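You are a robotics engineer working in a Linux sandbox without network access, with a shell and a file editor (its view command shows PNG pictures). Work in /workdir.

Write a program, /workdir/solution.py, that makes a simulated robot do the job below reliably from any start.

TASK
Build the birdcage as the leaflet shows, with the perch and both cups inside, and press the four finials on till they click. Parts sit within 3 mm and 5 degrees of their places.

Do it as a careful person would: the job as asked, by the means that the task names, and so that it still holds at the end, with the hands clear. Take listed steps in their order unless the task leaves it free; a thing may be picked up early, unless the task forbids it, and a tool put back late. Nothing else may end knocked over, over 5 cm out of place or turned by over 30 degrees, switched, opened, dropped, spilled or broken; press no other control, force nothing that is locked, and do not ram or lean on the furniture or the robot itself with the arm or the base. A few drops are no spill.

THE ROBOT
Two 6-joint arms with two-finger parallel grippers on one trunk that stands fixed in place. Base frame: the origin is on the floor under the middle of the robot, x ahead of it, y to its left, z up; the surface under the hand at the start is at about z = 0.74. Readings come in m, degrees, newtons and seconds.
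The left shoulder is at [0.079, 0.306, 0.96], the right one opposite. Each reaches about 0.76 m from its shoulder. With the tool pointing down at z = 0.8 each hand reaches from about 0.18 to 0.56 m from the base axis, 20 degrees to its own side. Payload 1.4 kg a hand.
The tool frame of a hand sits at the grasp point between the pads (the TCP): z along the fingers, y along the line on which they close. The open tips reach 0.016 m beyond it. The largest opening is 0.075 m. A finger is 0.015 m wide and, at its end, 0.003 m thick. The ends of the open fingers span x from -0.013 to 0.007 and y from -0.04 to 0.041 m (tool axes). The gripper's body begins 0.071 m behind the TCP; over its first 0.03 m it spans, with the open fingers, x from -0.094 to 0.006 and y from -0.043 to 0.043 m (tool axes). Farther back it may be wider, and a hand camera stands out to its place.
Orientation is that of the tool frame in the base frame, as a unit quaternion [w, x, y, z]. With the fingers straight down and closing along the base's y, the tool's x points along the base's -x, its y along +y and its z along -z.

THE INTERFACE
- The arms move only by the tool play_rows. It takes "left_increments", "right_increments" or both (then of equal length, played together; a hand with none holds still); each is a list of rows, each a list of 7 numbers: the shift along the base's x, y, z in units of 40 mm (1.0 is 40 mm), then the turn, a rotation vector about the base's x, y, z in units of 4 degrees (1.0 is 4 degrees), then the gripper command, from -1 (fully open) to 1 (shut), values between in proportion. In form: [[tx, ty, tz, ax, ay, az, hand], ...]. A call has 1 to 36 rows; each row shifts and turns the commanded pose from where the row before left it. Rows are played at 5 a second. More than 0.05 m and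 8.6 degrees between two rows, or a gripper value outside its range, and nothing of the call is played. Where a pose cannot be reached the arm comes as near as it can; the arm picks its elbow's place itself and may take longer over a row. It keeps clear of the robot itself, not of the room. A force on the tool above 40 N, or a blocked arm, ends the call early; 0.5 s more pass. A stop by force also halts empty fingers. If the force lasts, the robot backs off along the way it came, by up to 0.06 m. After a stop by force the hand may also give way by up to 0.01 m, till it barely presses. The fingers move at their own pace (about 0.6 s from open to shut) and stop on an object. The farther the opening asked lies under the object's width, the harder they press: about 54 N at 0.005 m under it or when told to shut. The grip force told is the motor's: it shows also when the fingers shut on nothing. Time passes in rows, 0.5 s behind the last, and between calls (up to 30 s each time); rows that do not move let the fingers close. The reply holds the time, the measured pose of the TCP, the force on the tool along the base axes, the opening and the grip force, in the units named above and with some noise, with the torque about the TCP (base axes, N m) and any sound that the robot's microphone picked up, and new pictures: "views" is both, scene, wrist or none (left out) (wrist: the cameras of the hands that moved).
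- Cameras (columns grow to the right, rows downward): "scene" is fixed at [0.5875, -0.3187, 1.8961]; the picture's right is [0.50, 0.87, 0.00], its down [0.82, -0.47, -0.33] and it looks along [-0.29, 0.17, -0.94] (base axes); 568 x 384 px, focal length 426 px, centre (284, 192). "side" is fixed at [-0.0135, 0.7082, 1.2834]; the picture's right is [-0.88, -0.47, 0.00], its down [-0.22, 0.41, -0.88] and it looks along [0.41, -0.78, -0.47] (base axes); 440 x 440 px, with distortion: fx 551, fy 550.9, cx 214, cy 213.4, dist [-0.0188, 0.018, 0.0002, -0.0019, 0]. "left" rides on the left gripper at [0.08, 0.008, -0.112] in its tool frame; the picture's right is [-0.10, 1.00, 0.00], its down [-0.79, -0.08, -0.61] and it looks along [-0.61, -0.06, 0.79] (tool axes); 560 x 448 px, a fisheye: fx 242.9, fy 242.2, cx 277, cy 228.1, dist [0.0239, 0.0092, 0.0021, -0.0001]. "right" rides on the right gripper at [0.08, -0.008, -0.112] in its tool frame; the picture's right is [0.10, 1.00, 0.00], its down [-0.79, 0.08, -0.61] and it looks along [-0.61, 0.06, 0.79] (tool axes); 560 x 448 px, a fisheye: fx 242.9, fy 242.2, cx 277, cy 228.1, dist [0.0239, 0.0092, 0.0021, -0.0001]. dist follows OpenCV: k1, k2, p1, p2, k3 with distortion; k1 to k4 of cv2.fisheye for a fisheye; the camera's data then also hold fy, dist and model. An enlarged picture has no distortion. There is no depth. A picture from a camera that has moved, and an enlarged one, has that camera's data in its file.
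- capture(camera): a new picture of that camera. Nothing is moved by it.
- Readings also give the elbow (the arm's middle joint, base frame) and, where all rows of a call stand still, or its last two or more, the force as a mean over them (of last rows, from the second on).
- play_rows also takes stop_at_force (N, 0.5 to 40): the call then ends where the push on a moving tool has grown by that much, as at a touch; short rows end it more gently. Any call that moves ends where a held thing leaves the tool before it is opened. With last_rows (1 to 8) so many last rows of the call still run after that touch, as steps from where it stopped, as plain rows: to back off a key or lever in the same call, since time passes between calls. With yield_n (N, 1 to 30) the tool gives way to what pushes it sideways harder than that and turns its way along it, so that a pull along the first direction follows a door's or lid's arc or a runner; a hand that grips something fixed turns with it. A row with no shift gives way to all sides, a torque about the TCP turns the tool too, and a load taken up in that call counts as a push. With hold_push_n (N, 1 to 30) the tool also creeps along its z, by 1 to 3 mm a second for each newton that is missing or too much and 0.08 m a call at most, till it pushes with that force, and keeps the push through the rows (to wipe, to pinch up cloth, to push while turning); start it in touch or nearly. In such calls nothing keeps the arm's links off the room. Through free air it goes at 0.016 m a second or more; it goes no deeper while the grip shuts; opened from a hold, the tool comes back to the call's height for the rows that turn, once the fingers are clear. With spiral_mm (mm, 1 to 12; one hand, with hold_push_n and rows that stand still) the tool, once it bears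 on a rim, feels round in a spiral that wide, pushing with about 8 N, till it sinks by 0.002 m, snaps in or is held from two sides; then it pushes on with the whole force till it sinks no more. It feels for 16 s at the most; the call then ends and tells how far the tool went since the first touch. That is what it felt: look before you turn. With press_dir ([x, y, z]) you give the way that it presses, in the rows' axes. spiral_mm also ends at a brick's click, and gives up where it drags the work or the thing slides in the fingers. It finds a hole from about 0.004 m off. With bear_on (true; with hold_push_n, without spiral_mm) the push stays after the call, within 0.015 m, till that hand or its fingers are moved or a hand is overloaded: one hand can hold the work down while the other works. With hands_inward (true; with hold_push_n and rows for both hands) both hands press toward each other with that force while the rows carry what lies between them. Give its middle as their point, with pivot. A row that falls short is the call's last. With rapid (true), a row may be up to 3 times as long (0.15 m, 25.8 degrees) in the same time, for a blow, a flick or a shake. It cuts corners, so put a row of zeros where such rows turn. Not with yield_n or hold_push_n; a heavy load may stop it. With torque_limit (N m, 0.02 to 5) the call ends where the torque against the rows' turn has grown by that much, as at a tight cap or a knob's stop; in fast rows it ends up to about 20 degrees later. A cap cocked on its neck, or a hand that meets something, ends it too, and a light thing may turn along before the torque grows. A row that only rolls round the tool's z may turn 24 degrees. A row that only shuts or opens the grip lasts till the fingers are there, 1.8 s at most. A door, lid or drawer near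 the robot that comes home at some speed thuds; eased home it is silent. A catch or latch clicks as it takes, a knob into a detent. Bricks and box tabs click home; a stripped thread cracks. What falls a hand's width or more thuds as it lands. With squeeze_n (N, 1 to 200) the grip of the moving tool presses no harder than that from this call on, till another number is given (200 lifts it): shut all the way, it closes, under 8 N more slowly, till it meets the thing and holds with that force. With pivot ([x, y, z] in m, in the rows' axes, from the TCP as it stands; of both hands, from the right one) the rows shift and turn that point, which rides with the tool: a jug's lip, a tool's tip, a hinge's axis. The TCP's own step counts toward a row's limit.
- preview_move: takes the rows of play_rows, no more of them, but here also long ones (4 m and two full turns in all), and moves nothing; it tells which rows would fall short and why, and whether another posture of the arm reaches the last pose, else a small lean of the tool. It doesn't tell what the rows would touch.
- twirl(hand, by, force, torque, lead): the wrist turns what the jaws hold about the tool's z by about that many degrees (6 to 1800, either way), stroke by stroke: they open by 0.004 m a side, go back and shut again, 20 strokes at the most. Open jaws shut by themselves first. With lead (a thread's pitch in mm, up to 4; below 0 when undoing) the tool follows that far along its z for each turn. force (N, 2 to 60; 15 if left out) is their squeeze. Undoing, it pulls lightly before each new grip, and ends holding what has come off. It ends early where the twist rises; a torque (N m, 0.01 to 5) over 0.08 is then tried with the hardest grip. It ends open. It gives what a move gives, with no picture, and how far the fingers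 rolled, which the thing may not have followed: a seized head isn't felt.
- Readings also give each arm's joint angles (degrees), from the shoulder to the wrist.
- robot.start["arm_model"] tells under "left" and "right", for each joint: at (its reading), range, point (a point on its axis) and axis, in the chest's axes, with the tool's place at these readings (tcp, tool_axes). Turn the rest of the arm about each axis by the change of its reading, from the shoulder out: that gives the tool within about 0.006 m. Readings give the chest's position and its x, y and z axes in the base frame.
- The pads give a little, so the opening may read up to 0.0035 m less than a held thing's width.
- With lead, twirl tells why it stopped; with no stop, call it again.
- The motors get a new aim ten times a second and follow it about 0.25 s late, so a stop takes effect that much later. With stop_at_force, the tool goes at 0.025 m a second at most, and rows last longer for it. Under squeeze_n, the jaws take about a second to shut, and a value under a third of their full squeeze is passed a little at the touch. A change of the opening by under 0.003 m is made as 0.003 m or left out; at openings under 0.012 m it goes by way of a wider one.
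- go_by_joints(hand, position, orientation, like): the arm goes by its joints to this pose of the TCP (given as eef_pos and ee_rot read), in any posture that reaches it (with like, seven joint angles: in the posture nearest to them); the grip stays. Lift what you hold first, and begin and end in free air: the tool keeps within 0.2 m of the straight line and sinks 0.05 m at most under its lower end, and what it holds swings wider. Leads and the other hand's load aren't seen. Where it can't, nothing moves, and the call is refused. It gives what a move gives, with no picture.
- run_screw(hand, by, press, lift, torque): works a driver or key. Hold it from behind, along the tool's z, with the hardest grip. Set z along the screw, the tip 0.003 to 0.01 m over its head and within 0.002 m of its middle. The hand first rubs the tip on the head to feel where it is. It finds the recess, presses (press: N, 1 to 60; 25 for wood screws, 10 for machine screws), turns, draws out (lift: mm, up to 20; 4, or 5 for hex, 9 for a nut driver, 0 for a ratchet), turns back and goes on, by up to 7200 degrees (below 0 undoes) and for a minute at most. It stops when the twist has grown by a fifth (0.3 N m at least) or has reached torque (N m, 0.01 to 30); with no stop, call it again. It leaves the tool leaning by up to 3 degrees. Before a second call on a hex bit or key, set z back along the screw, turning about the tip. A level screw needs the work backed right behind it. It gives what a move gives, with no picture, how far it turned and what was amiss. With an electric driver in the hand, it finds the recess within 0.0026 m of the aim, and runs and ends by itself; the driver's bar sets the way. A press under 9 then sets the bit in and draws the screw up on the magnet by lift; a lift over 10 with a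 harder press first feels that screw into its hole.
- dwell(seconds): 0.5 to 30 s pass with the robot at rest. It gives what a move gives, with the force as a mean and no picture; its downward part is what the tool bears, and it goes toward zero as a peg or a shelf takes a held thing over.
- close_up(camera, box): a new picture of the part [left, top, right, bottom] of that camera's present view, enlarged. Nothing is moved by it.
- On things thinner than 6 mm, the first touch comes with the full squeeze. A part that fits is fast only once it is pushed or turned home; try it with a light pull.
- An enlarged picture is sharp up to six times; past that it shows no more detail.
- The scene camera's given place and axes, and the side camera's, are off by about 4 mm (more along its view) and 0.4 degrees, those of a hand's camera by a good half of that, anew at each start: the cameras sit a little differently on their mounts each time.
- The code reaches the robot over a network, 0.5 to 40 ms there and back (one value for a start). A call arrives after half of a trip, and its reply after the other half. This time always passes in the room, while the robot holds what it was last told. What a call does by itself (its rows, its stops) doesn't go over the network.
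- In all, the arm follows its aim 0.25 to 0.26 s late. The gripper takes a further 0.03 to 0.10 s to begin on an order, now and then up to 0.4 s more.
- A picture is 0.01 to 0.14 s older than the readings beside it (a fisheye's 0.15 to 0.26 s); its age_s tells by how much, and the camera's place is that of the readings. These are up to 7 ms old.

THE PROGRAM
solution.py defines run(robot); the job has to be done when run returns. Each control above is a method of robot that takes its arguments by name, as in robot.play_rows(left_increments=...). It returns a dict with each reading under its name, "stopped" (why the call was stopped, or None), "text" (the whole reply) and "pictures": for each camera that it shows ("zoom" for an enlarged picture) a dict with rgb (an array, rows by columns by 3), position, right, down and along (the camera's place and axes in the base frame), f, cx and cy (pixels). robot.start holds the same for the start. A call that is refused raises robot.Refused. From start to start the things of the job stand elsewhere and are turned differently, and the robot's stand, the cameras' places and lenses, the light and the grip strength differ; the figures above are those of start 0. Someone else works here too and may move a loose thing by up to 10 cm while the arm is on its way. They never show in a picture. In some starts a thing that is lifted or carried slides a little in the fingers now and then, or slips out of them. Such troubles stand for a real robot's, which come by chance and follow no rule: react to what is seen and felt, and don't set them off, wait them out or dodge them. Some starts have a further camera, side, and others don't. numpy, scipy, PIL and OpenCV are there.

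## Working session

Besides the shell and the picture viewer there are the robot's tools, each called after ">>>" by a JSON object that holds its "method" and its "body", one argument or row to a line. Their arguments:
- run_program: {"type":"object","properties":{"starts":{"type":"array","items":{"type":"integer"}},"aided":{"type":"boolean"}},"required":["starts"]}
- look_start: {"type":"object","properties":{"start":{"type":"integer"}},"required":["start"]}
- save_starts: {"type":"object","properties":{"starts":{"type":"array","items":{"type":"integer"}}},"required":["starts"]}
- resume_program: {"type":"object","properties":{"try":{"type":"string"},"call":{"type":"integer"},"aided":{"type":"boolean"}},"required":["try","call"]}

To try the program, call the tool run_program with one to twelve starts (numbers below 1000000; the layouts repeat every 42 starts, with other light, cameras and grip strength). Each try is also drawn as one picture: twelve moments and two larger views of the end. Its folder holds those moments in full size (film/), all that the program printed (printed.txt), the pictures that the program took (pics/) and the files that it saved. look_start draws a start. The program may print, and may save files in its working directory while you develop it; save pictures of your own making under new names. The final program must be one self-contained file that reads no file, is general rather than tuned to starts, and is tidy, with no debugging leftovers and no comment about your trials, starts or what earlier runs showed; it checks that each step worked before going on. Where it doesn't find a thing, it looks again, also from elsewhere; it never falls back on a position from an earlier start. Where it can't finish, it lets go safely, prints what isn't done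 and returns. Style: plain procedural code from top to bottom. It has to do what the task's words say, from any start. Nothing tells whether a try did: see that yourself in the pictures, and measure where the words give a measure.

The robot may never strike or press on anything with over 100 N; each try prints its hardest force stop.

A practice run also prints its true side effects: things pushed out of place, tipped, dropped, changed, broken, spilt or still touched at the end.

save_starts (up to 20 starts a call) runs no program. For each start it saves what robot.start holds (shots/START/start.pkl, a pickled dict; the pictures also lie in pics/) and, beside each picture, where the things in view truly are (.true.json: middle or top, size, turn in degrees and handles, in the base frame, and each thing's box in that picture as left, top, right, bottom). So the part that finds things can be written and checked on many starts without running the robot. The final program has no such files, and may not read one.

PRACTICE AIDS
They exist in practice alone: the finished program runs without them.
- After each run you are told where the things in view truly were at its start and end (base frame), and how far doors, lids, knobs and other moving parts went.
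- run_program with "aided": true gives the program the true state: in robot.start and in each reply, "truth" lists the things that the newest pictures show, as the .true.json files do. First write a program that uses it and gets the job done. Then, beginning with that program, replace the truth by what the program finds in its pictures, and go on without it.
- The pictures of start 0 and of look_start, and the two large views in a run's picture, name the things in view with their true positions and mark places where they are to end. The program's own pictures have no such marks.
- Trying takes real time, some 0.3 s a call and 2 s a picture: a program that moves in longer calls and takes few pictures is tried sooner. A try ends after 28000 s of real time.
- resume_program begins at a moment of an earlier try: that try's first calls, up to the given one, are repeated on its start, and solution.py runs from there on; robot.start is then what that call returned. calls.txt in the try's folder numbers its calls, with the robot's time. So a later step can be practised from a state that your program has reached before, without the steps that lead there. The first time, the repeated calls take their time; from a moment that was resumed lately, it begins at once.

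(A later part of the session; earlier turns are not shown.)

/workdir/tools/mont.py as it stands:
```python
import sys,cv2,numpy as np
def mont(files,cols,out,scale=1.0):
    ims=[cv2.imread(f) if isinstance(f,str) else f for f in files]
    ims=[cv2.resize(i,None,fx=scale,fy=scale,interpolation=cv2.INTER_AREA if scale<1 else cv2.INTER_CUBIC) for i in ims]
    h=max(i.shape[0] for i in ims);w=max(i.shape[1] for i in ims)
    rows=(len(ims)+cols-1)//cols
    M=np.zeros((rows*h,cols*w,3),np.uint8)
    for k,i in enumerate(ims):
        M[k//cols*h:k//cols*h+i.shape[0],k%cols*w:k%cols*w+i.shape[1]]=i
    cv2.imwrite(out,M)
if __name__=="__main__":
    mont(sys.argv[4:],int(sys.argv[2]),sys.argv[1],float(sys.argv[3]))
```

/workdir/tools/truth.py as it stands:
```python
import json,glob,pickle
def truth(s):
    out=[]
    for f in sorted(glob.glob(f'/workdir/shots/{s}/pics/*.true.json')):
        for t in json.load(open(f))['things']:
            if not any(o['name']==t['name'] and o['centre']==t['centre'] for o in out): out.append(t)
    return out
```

```bash
cd /workdir; python3 - <<'E'
import sys; sys.path.insert(0,'tools')
from truth import *
for s in range(42):
    T=truth(s)
    st=pickle.load(open(f'shots/{s}/start.pkl','rb'))
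    def g(n): return ' '.join('(%.3f %.3f y%.0f t%d)'%(*t['centre'][:2],t['yaw'],t['tilt']) for t in T if t['name']==n)
    print(s,'fin',g('finial'),'S',g('seed cup'),'W',g('water cup'))
names=set()
for s in range(42):
    for t in truth(s): names.add((t['name'],tuple(t['size']),t['tilt'],tuple(t['foot_top_z'])))
for n in sorted(names): print(n)
for s in range(0,42,3):
    st=pickle.load(open(f'shots/{s}/start.pkl','rb'))
    print(s,st['left_eef_pos'],st['right_eef_pos'],st['chest position'],st['pictures']['scene']['position'],st['pictures']['scene']['f'],st['pictures']['scene']['rgb'].shape,st['pictures']['side']['position'],st['pictures']['left']['f'],st['pictures']['left']['rgb'].shape)
E
```

```text
0 fin (0.478 -0.261 y177 t90) (0.250 -0.095 y70 t90) (0.417 -0.287 y-1 t90) S (0.319 -0.301 y80 t0) W (0.399 -0.358 y116 t0)
1 fin (0.370 -0.304 y87 t90) (0.367 -0.222 y95 t90) (0.228 -0.040 y15 t90) S (0.246 -0.209 y92 t0) W (0.458 -0.286 y-42 t0)
2 fin (0.370 -0.117 y-55 t90) (0.444 -0.261 y-94 t90) (0.505 -0.240 y-146 t90) S (0.567 -0.174 y-155 t0) W (0.295 -0.091 y-116 t0)
3 fin (0.638 -0.173 y-7 t90) (0.457 -0.363 y-3 t90) (0.387 -0.323 y136 t90) S (0.267 -0.178 y152 t0) W (0.622 -0.092 y-94 t0)
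4 fin (0.434 -0.303 y12 t90) (0.318 -0.401 y169 t90) (0.297 -0.314 y77 t90) S (0.218 -0.148 y140 t0) W (0.582 -0.210 y-164 t0)
5 fin (0.266 -0.167 y113 t90) (0.328 -0.252 y158 t90) (0.497 0.018 y-30 t90) S (0.454 -0.338 y-85 t0) W (0.323 -0.087 y-3 t0)
6 fin (0.460 -0.088 y24 t90) (0.356 -0.165 y-163 t90) (0.411 -0.064 y63 t90) S (0.489 -0.004 y20 t0) W (0.295 -0.089 y154 t0)
7 fin (0.225 -0.289 y-140 t90) (0.434 -0.223 y-85 t90) (0.536 -0.055 y-148 t90) S (0.258 0.037 y40 t0) W (0.421 -0.288 y-167 t0)
8 fin (0.347 -0.257 y102 t90) (0.558 -0.302 y11 t90) (0.264 -0.045 y171 t90) S (0.261 -0.129 y75 t0) W (0.549 -0.074 y112 t0)
9 fin (0.490 -0.042 y91 t90) (0.225 -0.099 y23 t90) (0.520 -0.203 y-144 t90) S (0.426 -0.312 y65 t0) W (0.253 -0.410 y-37 t0)
10 fin (0.272 -0.151 y43 t90) (0.368 -0.217 y160 t90) (0.351 -0.166 y-91 t90) S (0.570 -0.038 y12 t0) W (0.499 -0.130 y119 t0)
11 fin (0.547 -0.278 y-85 t90) (0.297 -0.246 y23 t90) (0.480 -0.197 y-158 t90) S (0.532 0.043 y-16 t0) W (0.191 -0.271 y-179 t0)
12 fin (0.305 0.017 y-68 t90) (0.632 -0.207 y-57 t90) (0.310 -0.142 y-6 t90) S (0.317 0.102 y-23 t0) W (0.501 -0.155 y21 t0)
13 fin (0.207 -0.092 y96 t90) (0.421 -0.276 y28 t90) (0.530 -0.097 y-121 t90) S (0.530 -0.246 y51 t0) W (0.231 -0.210 y94 t0)
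14 fin (0.457 -0.298 y-84 t90) (0.301 -0.142 y-83 t90) (0.339 -0.275 y25 t90) S (0.561 -0.066 y155 t0) W (0.511 -0.358 y-50 t0)
15 fin (0.382 0.212 y103 t90) (0.347 -0.032 y-105 t90) (0.366 0.028 y173 t90) S (0.325 0.082 y-144 t0) W (0.431 -0.210 y170 t0)
16 fin (0.231 0.042 y-51 t90) (0.397 -0.161 y-164 t90) (0.232 -0.113 y-19 t90) S (0.498 -0.025 y173 t0) W (0.357 -0.221 y10 t0)
17 fin (0.367 0.183 y120 t90) (0.532 -0.055 y-131 t90) (0.467 -0.197 y-93 t90) S (0.442 -0.141 y-125 t0) W (0.594 -0.296 y-77 t0)
18 fin (0.289 -0.095 y148 t90) (0.549 -0.253 y84 t90) (0.494 -0.276 y18 t90) S (0.678 -0.271 y167 t0) W (0.264 -0.187 y30 t0)
19 fin (0.277 -0.071 y-8 t90) (0.279 -0.392 y-141 t90) (0.546 -0.026 y117 t90) S (0.563 -0.347 y177 t0) W (0.381 -0.338 y-91 t0)
20 fin (0.294 0.022 y48 t90) (0.388 -0.161 y125 t90) (0.262 -0.087 y140 t90) S (0.588 -0.133 y-20 t0) W (0.513 -0.145 y-31 t0)
21 fin (0.274 0.029 y87 t90) (0.509 -0.218 y-44 t90) (0.215 0.063 y59 t90) S (0.227 -0.082 y-72 t0) W (0.341 -0.112 y112 t0)
22 fin (0.342 -0.092 y-159 t90) (0.282 -0.107 y-65 t90) (0.462 -0.047 y179 t90) S (0.502 0.009 y-175 t0) W (0.215 -0.146 y75 t0)
23 fin (0.553 -0.050 y117 t90) (0.185 -0.286 y-176 t90) (0.550 -0.145 y-70 t90) S (0.337 0.050 y-41 t0) W (0.491 -0.013 y-5 t0)
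24 fin (0.502 -0.339 y75 t90) (0.474 -0.105 y-138 t90) (0.428 -0.085 y-136 t90) S (0.479 -0.026 y-164 t0) W (0.455 -0.194 y-96 t0)
25 fin (0.510 0.093 y158 t90) (0.472 -0.200 y123 t90) (0.476 -0.279 y-3 t90) S (0.385 -0.037 y-77 t0) W (0.573 -0.264 y115 t0)
26 fin (0.288 -0.129 y-89 t90) (0.524 -0.276 y-168 t90) (0.438 -0.185 y-122 t90) S (0.282 -0.195 y55 t0) W (0.535 -0.123 y-38 t0)
27 fin (0.651 0.008 y-18 t90) (0.310 -0.206 y-41 t90) (0.598 0.065 y18 t90) S (0.390 -0.188 y-11 t0) W (0.465 -0.179 y156 t0)
28 fin (0.320 -0.291 y-96 t90) (0.616 -0.286 y-105 t90) (0.317 -0.026 y177 t90) S (0.403 -0.291 y-115 t0) W (0.512 -0.321 y102 t0)
29 fin (0.233 0.053 y-137 t90) (0.555 -0.272 y72 t90) (0.225 -0.179 y-85 t90) S (0.418 -0.186 y-161 t0) W (0.586 0.090 y115 t0)
30 fin (0.409 -0.281 y34 t90) (0.358 -0.123 y-16 t90) (0.322 -0.250 y-40 t90) S (0.301 -0.126 y-108 t0) W (0.613 -0.171 y113 t0)
31 fin (0.210 -0.171 y-180 t90) (0.376 -0.268 y76 t90) (0.486 -0.197 y158 t90) S (0.465 0.113 y139 t0) W (0.535 -0.058 y115 t0)
32 fin (0.259 -0.242 y-95 t90) (0.589 -0.053 y-91 t90) (0.262 -0.140 y-12 t90) S (0.287 -0.071 y139 t0) W (0.573 -0.165 y-53 t0)
33 fin (0.249 -0.197 y-15 t90) (0.452 -0.323 y93 t90) (0.195 -0.141 y-26 t90) S (0.378 -0.197 y53 t0) W (0.226 -0.295 y-103 t0)
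34 fin (0.603 -0.316 y85 t90) (0.302 -0.304 y-119 t90) (0.454 -0.294 y129 t90) S (0.540 -0.219 y-18 t0) W (0.316 -0.132 y-32 t0)
35 fin (0.515 -0.251 y-41 t90) (0.326 -0.187 y24 t90) (0.503 -0.307 y45 t90) S (0.616 -0.173 y-51 t0) W (0.649 -0.039 y-92 t0)
36 fin (0.451 -0.057 y37 t90) (0.426 -0.153 y-93 t90) (0.496 -0.174 y-92 t90) S (0.531 -0.037 y31 t0) W (0.184 -0.099 y-143 t0)
37 fin (0.526 -0.249 y-170 t90) (0.199 -0.277 y132 t90) (0.303 -0.324 y-97 t90) S (0.378 -0.317 y-8 t0) W (0.630 -0.371 y-108 t0)
38 fin (0.285 -0.049 y-19 t90) (0.377 -0.146 y-123 t90) (0.500 -0.151 y-159 t90) S (0.425 -0.114 y-179 t0) W (0.320 -0.197 y-120 t0)
39 fin (0.618 -0.264 y95 t90) (0.539 -0.134 y-76 t90) (0.532 -0.435 y121 t90) S (0.329 0.080 y-132 t0) W (0.359 -0.032 y68 t0)
40 fin (0.291 -0.189 y-55 t90) (0.323 -0.038 y34 t90) (0.527 -0.267 y7 t90) S (0.439 -0.204 y-121 t0) W (0.262 -0.120 y-66 t0)
41 fin (0.537 -0.193 y36 t90) (0.368 -0.367 y79 t90) (0.522 -0.034 y-105 t90) S (0.463 -0.338 y103 t0) W (0.225 -0.156 y139 t0)
('cage floor', (0.212, 0.162, 0.024), 0, (0.74, 0.764))
('cage roof', (0.206, 0.156, 0.081), 0, (0.74, 0.821))
('door panel', (0.169, 0.008, 0.128), 0, (0.746, 0.874))
('finial', (0.018, 0.018, 0.025), 90, (0.74, 0.758))
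('grooved post', (0.02, 0.02, 0.166), 0, (0.746, 0.912))
('long plain panel', (0.169, 0.008, 0.128), 0, (0.746, 0.874))
('perch', (0.116, 0.016, 0.081), 0, (0.747, 0.828))
('seed cup', (0.036, 0.036, 0.032), 0, (0.74, 0.772))
('short panel', (0.119, 0.008, 0.128), 0, (0.746, 0.874))
('water cup', (0.036, 0.036, 0.032), 0, (0.74, 0.772))
0 [0.3015, 0.3917, 0.9635] [0.3172, -0.2345, 1.0013] [-0.0001, -0.0002, 0.9599] [ 0.5875 -0.3187  1.8961] 425.8 (384, 568, 3) [-0.0135  0.7082  1.2834] 242.9 (448, 560, 3)
3 [0.3032, 0.388, 0.9888] [0.3379, -0.3382, 0.9637] [-0.0, 0.0, 0.96] [ 0.7327 -0.2222  2.272 ] 527.5 (384, 568, 3) [ 0.2304 -0.1349  1.9299] 242.9 (448, 560, 3)
6 [0.3617, 0.2346, 0.9639] [0.3174, -0.1057, 0.9639] [0.0, -0.0, 0.9599] [0.5953 0.2382 1.7821] 425.7 (384, 568, 3) [0.1291 0.8967 1.2076] 242.9 (448, 560, 3)
9 [0.3028, 0.3862, 0.9579] [0.3058, -0.2498, 0.9637] [-0.0, 0.0, 0.96] [-0.0169  0.21    2.1951] 527.5 (384, 568, 3) [0.5253 0.7991 1.2064] 242.9 (448, 560, 3)
12 [0.2499, 0.4756, 1.0164] [0.2601, -0.0855, 0.9932] [-0.0, 0.0001, 0.96] [0.2185 0.1908 1.8476] 400.8 (384, 568, 3) [-0.0071  0.8167  1.1685] 242.9 (448, 560, 3)
15 [0.2308, 0.4972, 1.0174] [0.268, -0.0569, 0.9968] [0.0, 0.0001, 0.96] [0.5374 0.0732 1.9288] 415.0 (384, 568, 3) [-0.212   1.5245  1.4315] 242.9 (448, 560, 3)
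18 [0.2862, 0.4289, 0.9622] [0.3129, -0.24, 1.0282] [-0.0, 0.0001, 0.96] [0.0971 0.0221 2.2317] 527.5 (384, 568, 3) [0.6174 0.8231 1.2787] 242.9 (448, 560, 3)
21 [0.2287, 0.4955, 0.9638] [0.2706, -0.0428, 0.9637] [0.0002, -0.0, 0.9601] [-0.0831 -0.0365  2.1591] 527.5 (384, 568, 3) [-0.      1.1755  1.3649] 242.9 (448, 560, 3)
24 [0.3129, 0.117, 0.9886] [0.2829, -0.1766, 1.0275] [-0.0, -0.0001, 0.9599] [ 0.6205 -0.2193  2.1743] 527.5 (384, 568, 3) [-0.0472  0.1228  2.1476] 242.9 (448, 560, 3)
27 [0.2536, 0.4714, 0.9636] [0.3223, -0.0903, 0.9641] [-0.0001, 0.0, 0.9601] [0.0573 0.29   2.1693] 527.5 (384, 568, 3) [0.745  0.857  1.1863] 242.9 (448, 560, 3)
30 [0.286, 0.4246, 0.9909] [0.3249, -0.2245, 0.9637] [-0.0, -0.0001, 0.96] [-0.0547 -0.064   2.1244] 527.5 (384, 568, 3) [-0.0804 -0.819   1.0841] 242.9 (448, 560, 3)
33 [0.323, 0.0857, 0.9639] [0.3152, -0.2376, 1.0134] [0.0001, -0.0002, 0.9601] [0.5959 0.1615 1.8155] 416.6 (384, 568, 3) [0.1967 0.7355 1.2876] 242.9 (448, 560, 3)
36 [0.3423, 0.1951, 0.9641] [0.2967, -0.1533, 0.9915] [0.0, 0.0002, 0.9601] [0.6751 0.042  2.1915] 527.5 (384, 568, 3) [-0.1296  1.123   1.2718] 242.9 (448, 560, 3)
39 [0.2632, 0.4588, 0.9625] [0.3499, -0.1832, 0.9636] [-0.0001, 0.0, 0.9602] [ 0.2383 -0.0899  1.8508] 388.8 (384, 568, 3) [0.8053 0.8094 1.2188] 242.9 (448, 560, 3)
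```

>>> {"method": "look_start", "body": {
  "start": 7
}}

```text
clock: 0.0
left_eef_pos: [0.2667, 0.4567, 0.9621]
left_ee_rot: [-0.001, -0.001, 1.0, 0.004]
left_force: [0.3, 0.3, 0.1]
left_torque: [0.03, -0.03, 0.0]
left_opening: 0.0749
left_gripper_force: 0.0
left_joint angles: [-31.8, 5.1, 0.0, 103.4, 71.4, 90.5, -31.6]
left_elbow: [0.0971, 0.323, 1.2232]
right_eef_pos: [0.3442, -0.1935, 0.9638]
right_ee_rot: [0.0, 0.0, 1.0, 0.002]
right_force: [0.3, 0.1, 0.1]
right_torque: [0.03, -0.01, -0.01]
right_opening: 0.0749
right_gripper_force: 0.0
right_joint angles: [17.9, 16.0, 0.0, 89.9, 74.0, 89.8, 17.9]
right_elbow: [0.148, -0.271, 1.2139]
chest position: [-0.0, -0.0, 0.9601]
chest axes: [[1.0, -0.0004, 0.0], [0.0004, 1.0, 0.0], [0.0, 0.0, 1.0]]
head pan, tilt: [-0.8, 63.3]
pictures: runs/004_start7/pics/000_scene.png, runs/004_start7/pics/000_right.png, runs/004_start7/pics/000_left.png, runs/004_start7/pics/000_side.png
```

View /workdir/runs/004_start7/pics/000_scene.png

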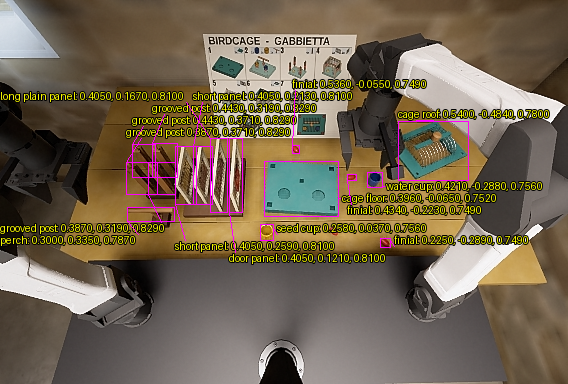

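```bash
cd /workdir; cat > solution.py <<'E'
import numpy as np, cv2, pickle
def proj(p, X):
    d = np.array(X) - np.array(p['position'])
    z = d @ np.array(p['along'])
    return np.array([p['cx'] + p['f'] * (d @ np.array(p['right'])) / z, p['cy'] + p['f'] * (d @ np.array(p['down'])) / z])
def run(robot):
    s = robot.start
    print(s['truth'] if 'truth' in s else None)
    for box in ([200,30,360,145],[200,30,280,85],[280,30,360,85],[200,75,280,140],[280,75,360,140],[225,48,265,82],[305,105,345,140],[230,105,270,140],
                [255,155,345,220],[165,140,255,225],[120,135,185,235],[390,115,475,180],[335,165,390,190]):
        r = robot.close_up(camera='scene', box=box)
        z = r['pictures']['zoom']
        print(box, z['rgb'].shape, {k: v for k, v in z.items() if k != 'rgb'}, r['clock'] if 'clock' in r else None)
    print(r.keys()); print(r['text'])
E
```

```text
(no output)
```

>>> {"method": "run_program", "body": {
  "starts": [7],
  "aided": true
}}

```text
start 7: the program ran to its end; ended at 0 s after 13 calls; force stops 0; side effects: none; picture: runs/005_start7/film.png
truly, at the start (base frame, m): cage floor middle [0.396, -0.065, 0.752], turned -94.0 degrees; grooved post middle [0.387, 0.371, 0.829], turned -90.0 degrees; grooved post middle [0.443, 0.371, 0.829], turned -90.0 degrees; grooved post middle [0.387, 0.319, 0.829], turned -90.0 degrees; grooved post middle [0.443, 0.319, 0.829], turned -90.0 degrees; perch middle [0.3, 0.335, 0.787], turned -90.0 degrees; seed cup middle [0.258, 0.037, 0.756], turned 40.0 degrees; water cup middle [0.421, -0.288, 0.756], turned -167.0 degrees; short panel middle [0.405, 0.259, 0.81], turned 0.0 degrees; short panel middle [0.405, 0.213, 0.81], turned 0.0 degrees; long plain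 panel middle [0.405, 0.167, 0.81], turned 0.0 degrees; door panel middle [0.405, 0.121, 0.81], turned 0.0 degrees; cage roof middle [0.54, -0.484, 0.78], turned -66.0 degrees; finial middle [0.225, -0.289, 0.749], turned -140.0 degrees; finial middle [0.434, -0.223, 0.749], turned -85.0 degrees; finial middle [0.536, -0.055, 0.749], turned -148.0 degrees
truly, at the end (base frame, m): cage floor middle [0.396, -0.065, 0.752], turned -94.0 degrees; grooved post middle [0.387, 0.371, 0.829], turned -90.0 degrees; grooved post middle [0.443, 0.371, 0.829], turned -90.0 degrees; grooved post middle [0.387, 0.319, 0.829], turned -90.0 degrees; grooved post middle [0.443, 0.319, 0.829], turned -90.0 degrees; perch middle [0.3, 0.335, 0.787], turned -90.0 degrees; seed cup middle [0.258, 0.037, 0.756], turned 40.0 degrees; water cup middle [0.421, -0.288, 0.756], turned -167.0 degrees; short panel middle [0.405, 0.259, 0.81], turned 0.0 degrees; short panel middle [0.405, 0.213, 0.81], turned 0.0 degrees; long plain panel middle [0.405, 0.167, 0.81], turned 0.0 degrees; door panel middle [0.405, 0.121, 0.81], turned 0.0 degrees; cage roof middle [0.54, -0.484, 0.78], turned -66.0 degrees; finial middle [0.225, -0.289, 0.749], turned -140.0 degrees; finial middle [0.434, -0.223, 0.749], turned -85.0 degrees; finial middle [0.536, -0.055, 0.749], turned -148.0 degrees
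 691.2, 'age_s': 0.019} None
[225, 48, 265, 82] (384, 568, 3) {'position': array([ 1.7300e-02, -9.0000e-04,  1.4847e+00]), 'right': array([-0.014 , -0.9999,  0.    ]), 'down': array([-0.8931,  0.0125, -0.4496]), 'along': array([ 0.4496, -0.0063, -0.8932]), 'f': 3118.8, 'cx': 724.5, 'cy': 1626.4, 'age_s': 0.049} None
[305, 105, 345, 140] (384, 568, 3) {'position': array([ 1.7300e-02, -9.0000e-04,  1.4847e+00]), 'right': array([-0.014 , -0.9999,  0.    ]), 'down': array([-0.8931,  0.0125, -0.4496]), 'along': array([ 0.4496, -0.0063, -0.8932]), 'f': 3029.7, 'cx': -165.8, 'cy': 954.5, 'age_s': 0.022} None
[230, 105, 270, 140] (384, 568, 3) {'position': array([ 1.7300e-02, -9.0000e-04,  1.4847e+00]), 'right': array([-0.014 , -0.9999,  0.    ]), 'down': array([-0.8931,  0.0125, -0.4496]), 'along': array([ 0.4496, -0.0063, -0.8932]), 'f': 3029.7, 'cx': 657.0, 'cy': 954.5, 'age_s': 0.029} None
[255, 155, 345, 220] (384, 568, 3) {'position': array([ 1.7300e-02, -9.0000e-04,  1.4847e+00]), 'right': array([-0.014 , -0.9999,  0.    ]), 'down': array([-0.8931,  0.0125, -0.4496]), 'along': array([ 0.4496, -0.0063, -0.8932]), 'f': 1631.4, 'cx': 189.5, 'cy': 218.6, 'age_s': 0.026} None
[165, 140, 255, 225] (384, 568, 3) {'position': array([ 1.7300e-02, -9.0000e-04,  1.4847e+00]), 'right': array([-0.014 , -0.9999,  0.    ]), 'down': array([-0.8931,  0.0125, -0.4496]), 'along': array([ 0.4496, -0.0063, -0.8932]), 'f': 1247.5, 'cx': 618.3, 'cy': 234.9, 'age_s': 0.032} None
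[120, 135, 185, 235] (384, 568, 3) {'position': array([ 1.7300e-02, -9.0000e-04,  1.4847e+00]), 'right': array([-0.014 , -0.9999,  0.    ]), 'down': array([-0.8931,  0.0125, -0.4496]), 'along': array([ 0.4496, -0.0063, -0.8932]), 'f': 1060.4, 'cx': 789.0, 'cy': 218.9, 'age_s': 0.039} None
[390, 115, 475, 180] (384, 568, 3) {'position': array([ 1.7300e-02, -9.0000e-04,  1.4847e+00]), 'right': array([-0.014 , -0.9999,  0.    ]), 'down': array([-0.8931,  0.0125, -0.4496]), 'along': array([ 0.4496, -0.0063, -0.8932]), 'f': 1631.4, 'cx': -593.3, 'cy': 454.9, 'age_s': 0.036} None
[335, 165, 390, 190] (384, 568, 3) {'position': array([ 1.7300e-02, -9.0000e-04,  1.4847e+00]), 'right': array([-0.014 , -0.9999,  0.    ]), 'down': array([-0.8931,  0.0125, -0.4496]), 'along': array([ 0.4496, -0.0063, -0.8932]), 'f': 2851.8, 'cx': -526.7, 'cy': 341.7, 'age_s': 0.042} None
dict_keys(['stopped', 'text', '10.33 times; it has an f, cx and cy of its own', 'truth', 'pictures'])
10.33 times; it has an f, cx and cy of its own
```

```bash
cd /workdir; ls runs/005_start7 runs/005_start7/pics; python3 tools/mont.py my/m.png 3 1.0 $(ls runs/005_start7/pics/*zoom*.png | head -8); python3 tools/mont.py my/m2.png 3 1.0 $(ls runs/005_start7/pics/*zoom*.png | tail -5); head -c 1500 runs/005_start7/printed.txt
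```

```text
runs/005_start7:
calls.txt
film
film.png
pics
printed.txt
solution.py

runs/005_start7/pics:
000_left.json
000_left.png
000_right.json
000_right.png
000_scene.json
000_scene.png
000_side.json
000_side.png
001_zoom.json
001_zoom.png
002_zoom.json
002_zoom.png
003_zoom.json
003_zoom.png
004_zoom.json
004_zoom.png
005_zoom.json
005_zoom.png
006_zoom.json
006_zoom.png
007_zoom.json
007_zoom.png
008_zoom.json
008_zoom.png
009_zoom.json
009_zoom.png
010_zoom.json
010_zoom.png
011_zoom.json
011_zoom.png
012_zoom.json
012_zoom.png
013_zoom.json
013_zoom.png
[{'name': 'cage floor', 'centre': [0.396, -0.065, 0.752], 'size': [0.212, 0.162, 0.024], 'yaw': -94.0, 'tilt': 0, 'foot_top_z': [0.74, 0.764]}, {'name': 'grooved post', 'centre': [0.387, 0.371, 0.829], 'size': [0.02, 0.02, 0.166], 'yaw': -90.0, 'tilt': 0, 'foot_top_z': [0.746, 0.912]}, {'name': 'grooved post', 'centre': [0.443, 0.371, 0.829], 'size': [0.02, 0.02, 0.166], 'yaw': -90.0, 'tilt': 0, 'foot_top_z': [0.746, 0.912]}, {'name': 'grooved post', 'centre': [0.387, 0.319, 0.829], 'size': [0.02, 0.02, 0.166], 'yaw': -90.0, 'tilt': 0, 'foot_top_z': [0.746, 0.912]}, {'name': 'grooved post', 'centre': [0.443, 0.319, 0.829], 'size': [0.02, 0.02, 0.166], 'yaw': -90.0, 'tilt': 0, 'foot_top_z': [0.746, 0.912]}, {'name': 'perch', 'centre': [0.3, 0.335, 0.787], 'size': [0.116, 0.016, 0.081], 'yaw': -90.0, 'tilt': 0, 'foot_top_z': [0.747, 0.828]}, {'name': 'seed cup', 'centre': [0.258, 0.037, 0.756], 'size': [0.036, 0.036, 0.032], 'yaw': 40.0, 'tilt': 0, 'foot_top_z': [0.74, 0.772]}, {'name': 'water cup', 'centre': [0.421, -0.288, 0.756], 'size': [0.036, 0.036, 0.032], 'yaw': -167.0, 'tilt': 0, 'foot_top_z': [0.74, 0.772]}, {'name': 'short panel', 'centre': [0.405, 0.259, 0.81], 'size': [0.119, 0.008, 0.128], 'yaw': 0.0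, 'tilt': 0, 'foot_top_z': [0.746, 0.874]}, {'name': 'short panel', 'centre': [0.405, 0.213, 0.81], 'size': [0.119, 0.008, 0.128], 'yaw': 0.0, 'tilt': 0, 'foot_top_z': [0.746, 0.874]}, {'name': 'long plain panel', 'centre': [0.405, 0.167, 0.81], 'size': [0.169, 0.008, 
```

View /workdir/my/m.png

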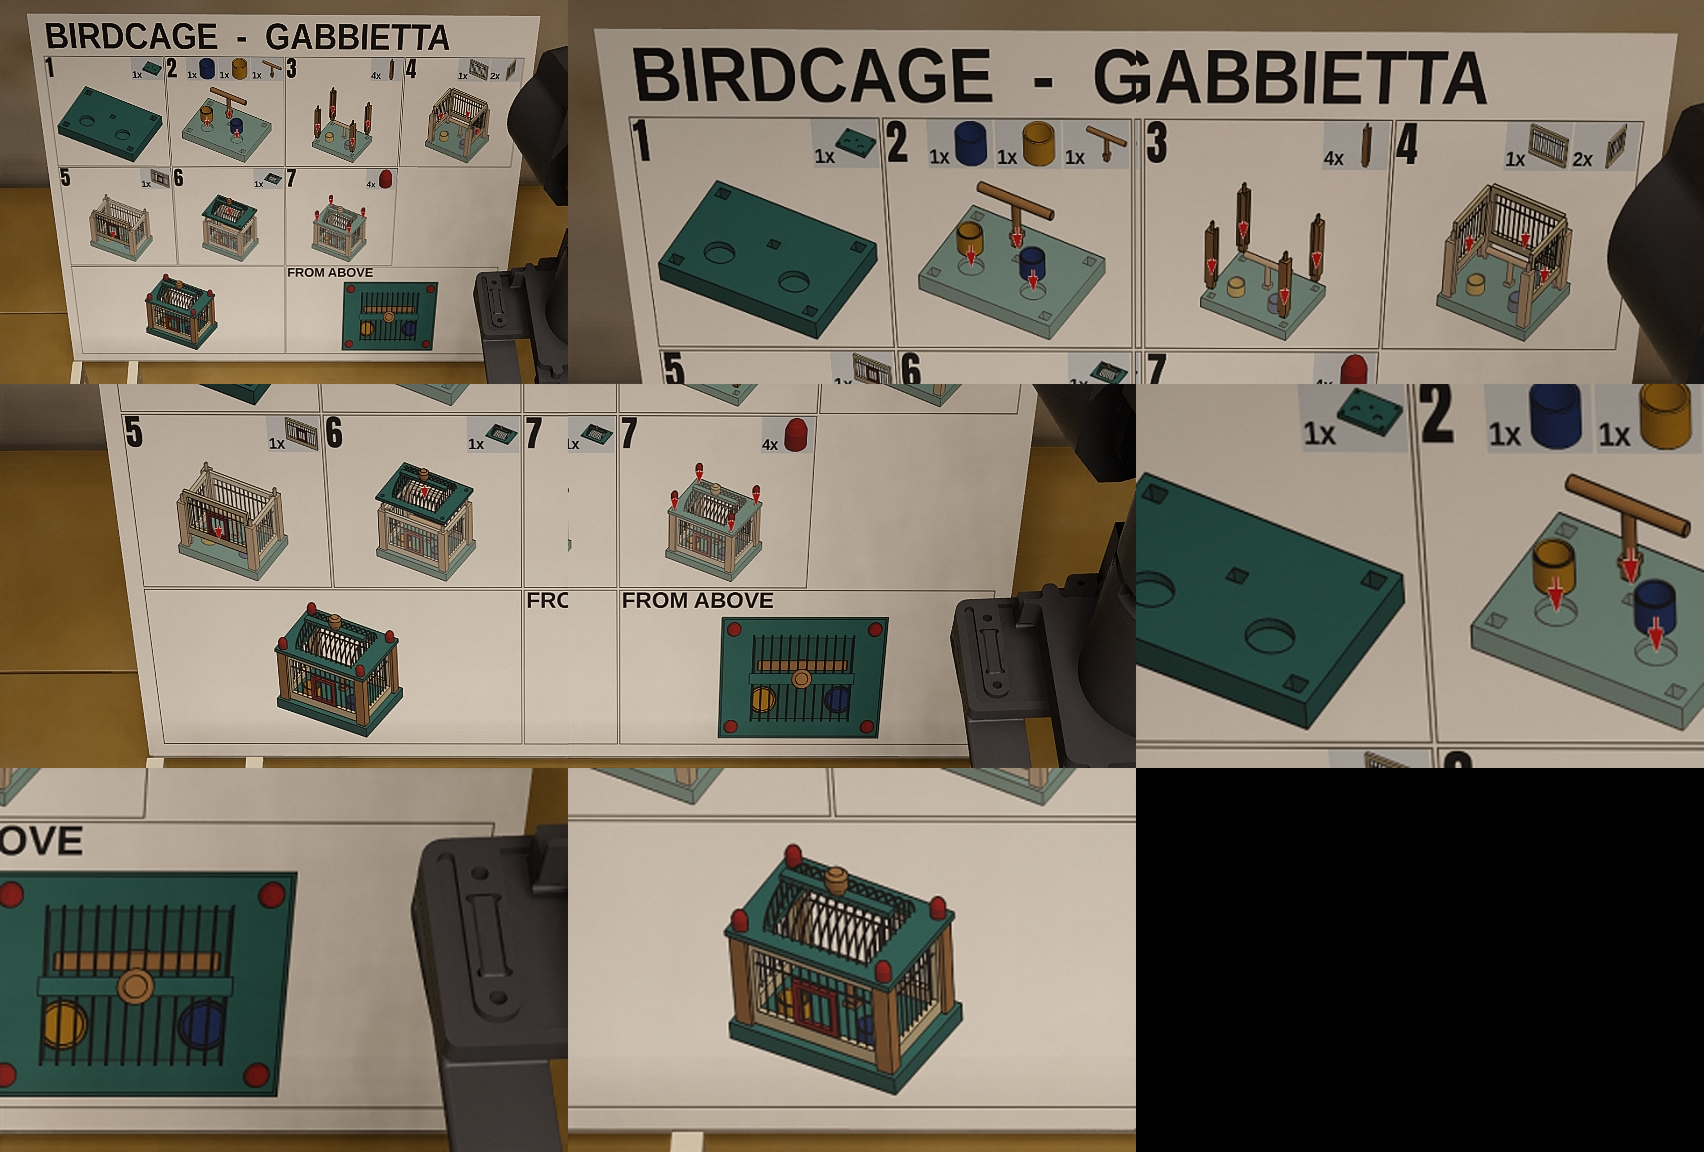

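View /workdir/my/m2.png

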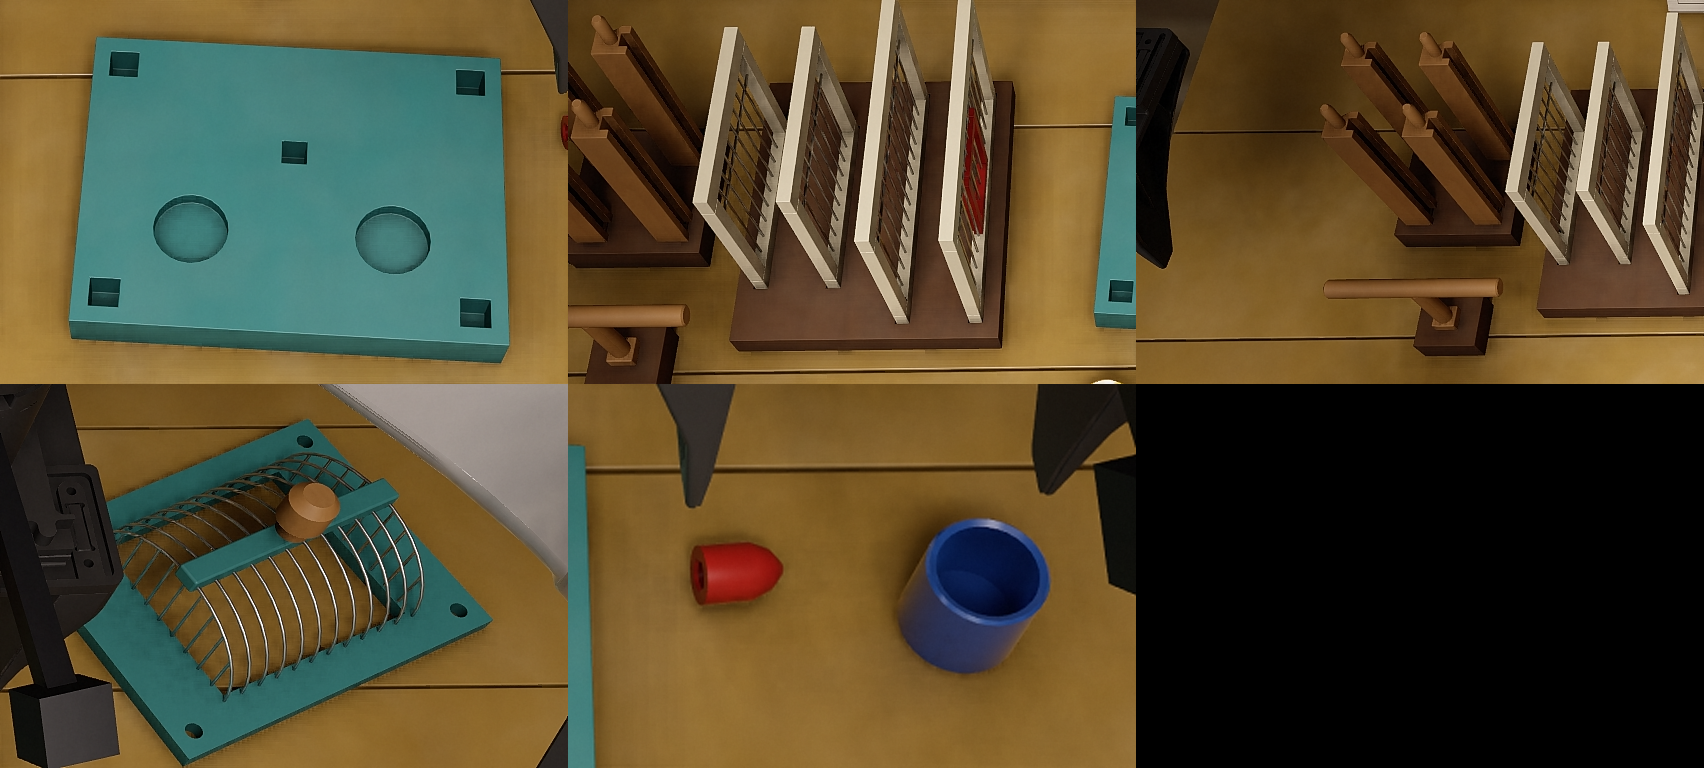

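```bash
cd /workdir; mkdir -p exp; cat > exp/base0.py <<'E'
import numpy as np, cv2, pickle, time
from scipy.spatial.transform import Rotation as Rot
np.set_printoptions(precision=4, suppress=True, linewidth=200)
def unit(v): v=np.asarray(v,float); return v/np.linalg.norm(v)
def rotv(v): return Rot.from_rotvec(v).as_matrix()
def logr(R): return Rot.from_matrix(R).as_rotvec()
def pose(R,p):
    T=np.eye(4); T[:3,:3]=R; T[:3,3]=p; return T
def readpose(r,h):
    w,x,y,z=r[h+'_ee_rot']; return pose(Rot.from_quat([x,y,z,w]).as_matrix(), r[h+'_eef_pos'])
def toolR(yaw,tilt=0):
    return rotv([0,0,np.radians(yaw)])@rotv([0,-np.radians(tilt),0])@np.diag([-1.,1,-1])
LOG=[]
S={}
def log(kind,args,r):
    LOG.append((kind,args,{k:v for k,v in r.items()}))
def play(robot,h,rows,**kw):
    r=robot.play_rows(**{h+'_increments':[list(map(float,x)) for x in rows]},**kw); log('play',(h,np.array(rows),kw),r); S['r']=r; return r
def move(robot,h,T,g=None,v=0.03,w=6,tail=0,**kw):
    C=S['cmd'][h]
    if g is not None: S['g'][h]=g
    d=T[:3,3]-C[:3,3]; a=np.degrees(logr(T[:3,:3]@C[:3,:3].T))
    n=int(max(1,np.ceil(np.linalg.norm(d)/v),np.ceil(np.linalg.norm(a)/w)))
    rows=[[*(d/n/0.04),*(a/n/4),S['g'][h]]]*n+[[0]*6+[S['g'][h]]]*tail
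    for i in range(0,len(rows),36):
        r=play(robot,h,rows[i:i+36],**kw)
    S['cmd'][h]=T.copy()
    M=readpose(r,h)
    print(h,'t',r['clock'],'err',np.round((M[:3,3]-T[:3,3])*1000,1),np.round(np.degrees(logr(M[:3,:3]@T[:3,:3].T)),2),'q',r[h+'_joint angles'],'F',r[h+'_force'],r['stopped'])
    return r
def init(robot):
    S['r']=robot.start; log('start',None,robot.start)
    S['cmd']={h:readpose(robot.start,h) for h in ('left','right')}; S['g']={'left':-1,'right':-1}
def zoom(robot,cam,box):
    r=robot.close_up(camera=cam,box=[int(b) for b in box]); log('zoom',(cam,box),r); return r['pictures']['zoom']
def cap(robot,cam):
    r=robot.capture(camera=cam); log('cap',cam,r); return r['pictures'][cam]
def save():
    pickle.dump(LOG,open('log.pkl','wb'))
E
cat exp/base0.py > solution.py; cat >> solution.py <<'E'
def run(robot):
    init(robot); t0=time.time()
    h='left'
    r=move(robot,h,pose(toolR(0),[0.33,0.345,0.98]))
    print(r['text'])
    for i in range(3): move(robot,h,S['cmd'][h])
    for i in range(8):
        T=S['cmd'][h].copy(); T[0,3]+=0.001; move(robot,h,T)
    for i in range(8):
        T=S['cmd'][h].copy(); T[0,3]-=0.001; move(robot,h,T)
    for i in range(8):
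        T=S['cmd'][h].copy(); T[1,3]-=0.001; move(robot,h,T)
    for i in range(8):
        T=S['cmd'][h].copy(); T[1,3]+=0.001; move(robot,h,T)
    print('wall',time.time()-t0)
    move(robot,h,pose(toolR(0,-20),[0.46,0.345,0.96]))
    cap(robot,h); z=zoom(robot,h,[160,60,400,260]); print({k:v for k,v in z.items() if k!='rgb'})
    move(robot,h,pose(toolR(0,30),[0.34,0.345,0.93]))
    cap(robot,h); zoom(robot,h,[160,60,400,260])
    move(robot,h,pose(toolR(0,30),[0.34,0.345,1.0]))
    move(robot,h,pose(toolR(-70,30),[0.38,0.45,0.96]))
    cap(robot,h); zoom(robot,h,[160,60,400,260])
    h='right'
    move(robot,h,pose(toolR(70,45),[0.38,-0.03,0.90]))
    cap(robot,h); zoom(robot,h,[160,60,400,260])
    print('wall',time.time()-t0)
    r=robot.preview_move(right_increments=[[5,0,0,0,0,0,-1],[5,0,0,0,0,0,-1]]); print(r)
    save()
E
```

```text
(no output)
```

>>> {"method": "run_program", "body": {
  "starts": [7]
}}

```text
start 7: the program ran to its end; ended at 39 s after 50 calls; force stops 0; side effects: none; picture: runs/006_start7/film.png
truly, at the start (base frame, m): cage floor middle [0.396, -0.065, 0.752], turned -94.0 degrees; grooved post middle [0.387, 0.371, 0.829], turned -90.0 degrees; grooved post middle [0.443, 0.371, 0.829], turned -90.0 degrees; grooved post middle [0.387, 0.319, 0.829], turned -90.0 degrees; grooved post middle [0.443, 0.319, 0.829], turned -90.0 degrees; perch middle [0.3, 0.335, 0.787], turned -90.0 degrees; seed cup middle [0.258, 0.037, 0.756], turned 40.0 degrees; water cup middle [0.421, -0.288, 0.756], turned -167.0 degrees; short panel middle [0.405, 0.259, 0.81], turned 0.0 degrees; short panel middle [0.405, 0.213, 0.81], turned 0.0 degrees; long plain panel middle [0.405, 0.167, 0.81], turned 0.0 degrees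; door panel middle [0.405, 0.121, 0.81], turned 0.0 degrees; cage roof middle [0.54, -0.484, 0.78], turned -66.0 degrees; finial middle [0.225, -0.289, 0.749], turned -140.0 degrees; finial middle [0.434, -0.223, 0.749], turned -85.0 degrees; finial middle [0.536, -0.055, 0.749], turned -148.0 degrees
truly, at the end (base frame, m): cage floor middle [0.396, -0.065, 0.752], turned -94.0 degrees; grooved post middle [0.387, 0.371, 0.829], turned -90.0 degrees; grooved post middle [0.443, 0.371, 0.829], turned -90.0 degrees; grooved post middle [0.387, 0.319, 0.829], turned -90.0 degrees; grooved post middle [0.443, 0.319, 0.829], turned -90.0 degrees; perch middle [0.3, 0.335, 0.787], turned -90.0 degrees; seed cup middle [0.258, 0.037, 0.756], turned 40.0 degrees; water cup middle [0.421, -0.288, 0.756], turned -167.0 degrees; short panel middle [0.405, 0.259, 0.81], turned 0.0 degrees; short panel middle [0.405, 0.213, 0.81], turned 0.0 degrees; long plain panel middle [0.405, 0.167, 0.81], turned 0.0 degrees; door panel middle [0.405, 0.121, 0.81], turned 0.0 degrees; cage roof middle [0.54, -0.484, 0.78], turned -66.0 degrees; finial middle [0.225, -0.289, 0.749], turned -140.0 degrees; finial middle [0.536, -0.055, 0.749], turned -148.0 degrees; finial middle [0.26, -0.152, 0.749], turned -151.0 degrees
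2, 90.1, -7.2] F [-1.1, 0.0, -1.3] None
left t 20.8 err [-0.1  0.3 -0.2] [ 0.11  0.   -0.11] q [-6.9, 9.6, 0.0, 94.2, 76.2, 90.1, -7.0] F [0.7, 0.1, -1.0] None
left t 21.6 err [-0.3 -0.5 -0.3] [ 0.    0.   -0.11] q [-6.6, 9.6, 0.0, 94.3, 76.2, 90.1, -6.7] F [2.6, -0.7, 0.8] None
left t 22.3 err [ 0.1 -0.2  0.2] [0.   0.   0.11] q [-6.9, 9.6, 0.0, 94.2, 76.3, 90.1, -6.7] F [-0.1, 0.6, -0.8] None
left t 23.0 err [-0.3 -0.3 -0.2] [0.11 0.   0.23] q [-7.0, 9.6, 0.0, 94.2, 76.2, 90.1, -6.8] F [-0.4, -1.2, -0.7] None
left t 23.8 err [-0.6  0.3  0.1] [0.11 0.   0.23] q [-7.3, 9.6, 0.0, 94.2, 76.2, 90.1, -7.1] F [0.7, 0.5, 0.9] None
left t 24.5 err [-0.7 -0.3  0.1] [0.11 0.   0.23] q [-7.3, 9.6, 0.0, 94.2, 76.2, 90.1, -7.2] F [0.9, -0.9, 0.4] None
left t 25.3 err [-0.5 -1.1  0.3] [0.11 0.   0.23] q [-7.4, 9.6, 0.0, 94.1, 76.3, 90.1, -7.2] F [0.3, 0.4, -0.8] None
left t 26.0 err [-0.4 -0.7  0.3] [0.11 0.   0.23] q [-7.7, 9.6, 0.0, 94.1, 76.3, 90.1, -7.5] F [0.4, -0.3, -0.9] None
left t 26.7 err [-0.4 -0.1  0.8] [ 0.11 -0.11  0.23] q [-8.0, 9.6, 0.0, 93.9, 76.4, 90.1, -7.7] F [-1.0, -0.7, -0.5] None
left t 27.5 err [-0.2  0.   0.4] [0.11 0.   0.23] q [-8.2, 9.7, 0.0, 93.9, 76.3, 90.1, -7.9] F [0.5, 0.0, 0.6] None
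wall 14.174354553222656
left t 28.6 err [-74.7  -1.   11. ] [  0.02 -12.43   0.11] q [-6.4, 29.8, 0.0, 70.7, 87.0, 90.9, -6.3] F [-3.2, 0.0, -2.0] None
{'position': array([0.321 , 0.3516, 1.0923]), 'right': array([ 0.0959,  0.9953, -0.0117]), 'down': array([ 0.8602, -0.077 ,  0.5041]), 'along': array([ 0.5009, -0.0584, -0.8636]), 'f': 438.2, 'cx': 271.4, 'cy': 445.8, 'age_s': 0.184}
left t 31.0 err [-77.2   1.1  12. ] [  0.19 -11.47   0.17] q [-19.8, -44.8, 0.0, 147.4, 37.6, 77.4, -15.0] F [1.5, -1.4, 2.4] None
left t 32.2 err [-75.    1.   11.5] [  0.38 -11.84   0.34] q [-19.4, -42.0, 0.0, 130.8, 51.0, 77.6, -14.7] F [-0.9, -0.7, -1.9] None
left t 35.3 err [-78.5  -9.9  15.2] [-10.79  -4.84   6.2 ] q [-45.5, 9.5, 0.0, 99.0, 87.7, 50.9, -115.2] F [-1.0, -3.1, -1.8] None
right t 38.7 err [-1.1 -0.3 -0.4] [-0.12 -0.22 -0.28] q [33.2, 11.4, 0.0, 118.9, 10.7, 65.3, -27.7] F [1.2, -0.5, -0.4] None
wall 26.19137692451477
{'stopped': None, 'text': 'right hand would fall short: row 2 (row 2: the arm is stretched; short by 0.173 m and 0.0 degrees; no clear posture reaches the last pose from here)', 'right hand would fall short': 'row 2 (row 2: the arm is stretched; short by 0.173 m and 0.0 degrees; no clear posture reaches the last pose from here)', 'pictures': {}}
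```

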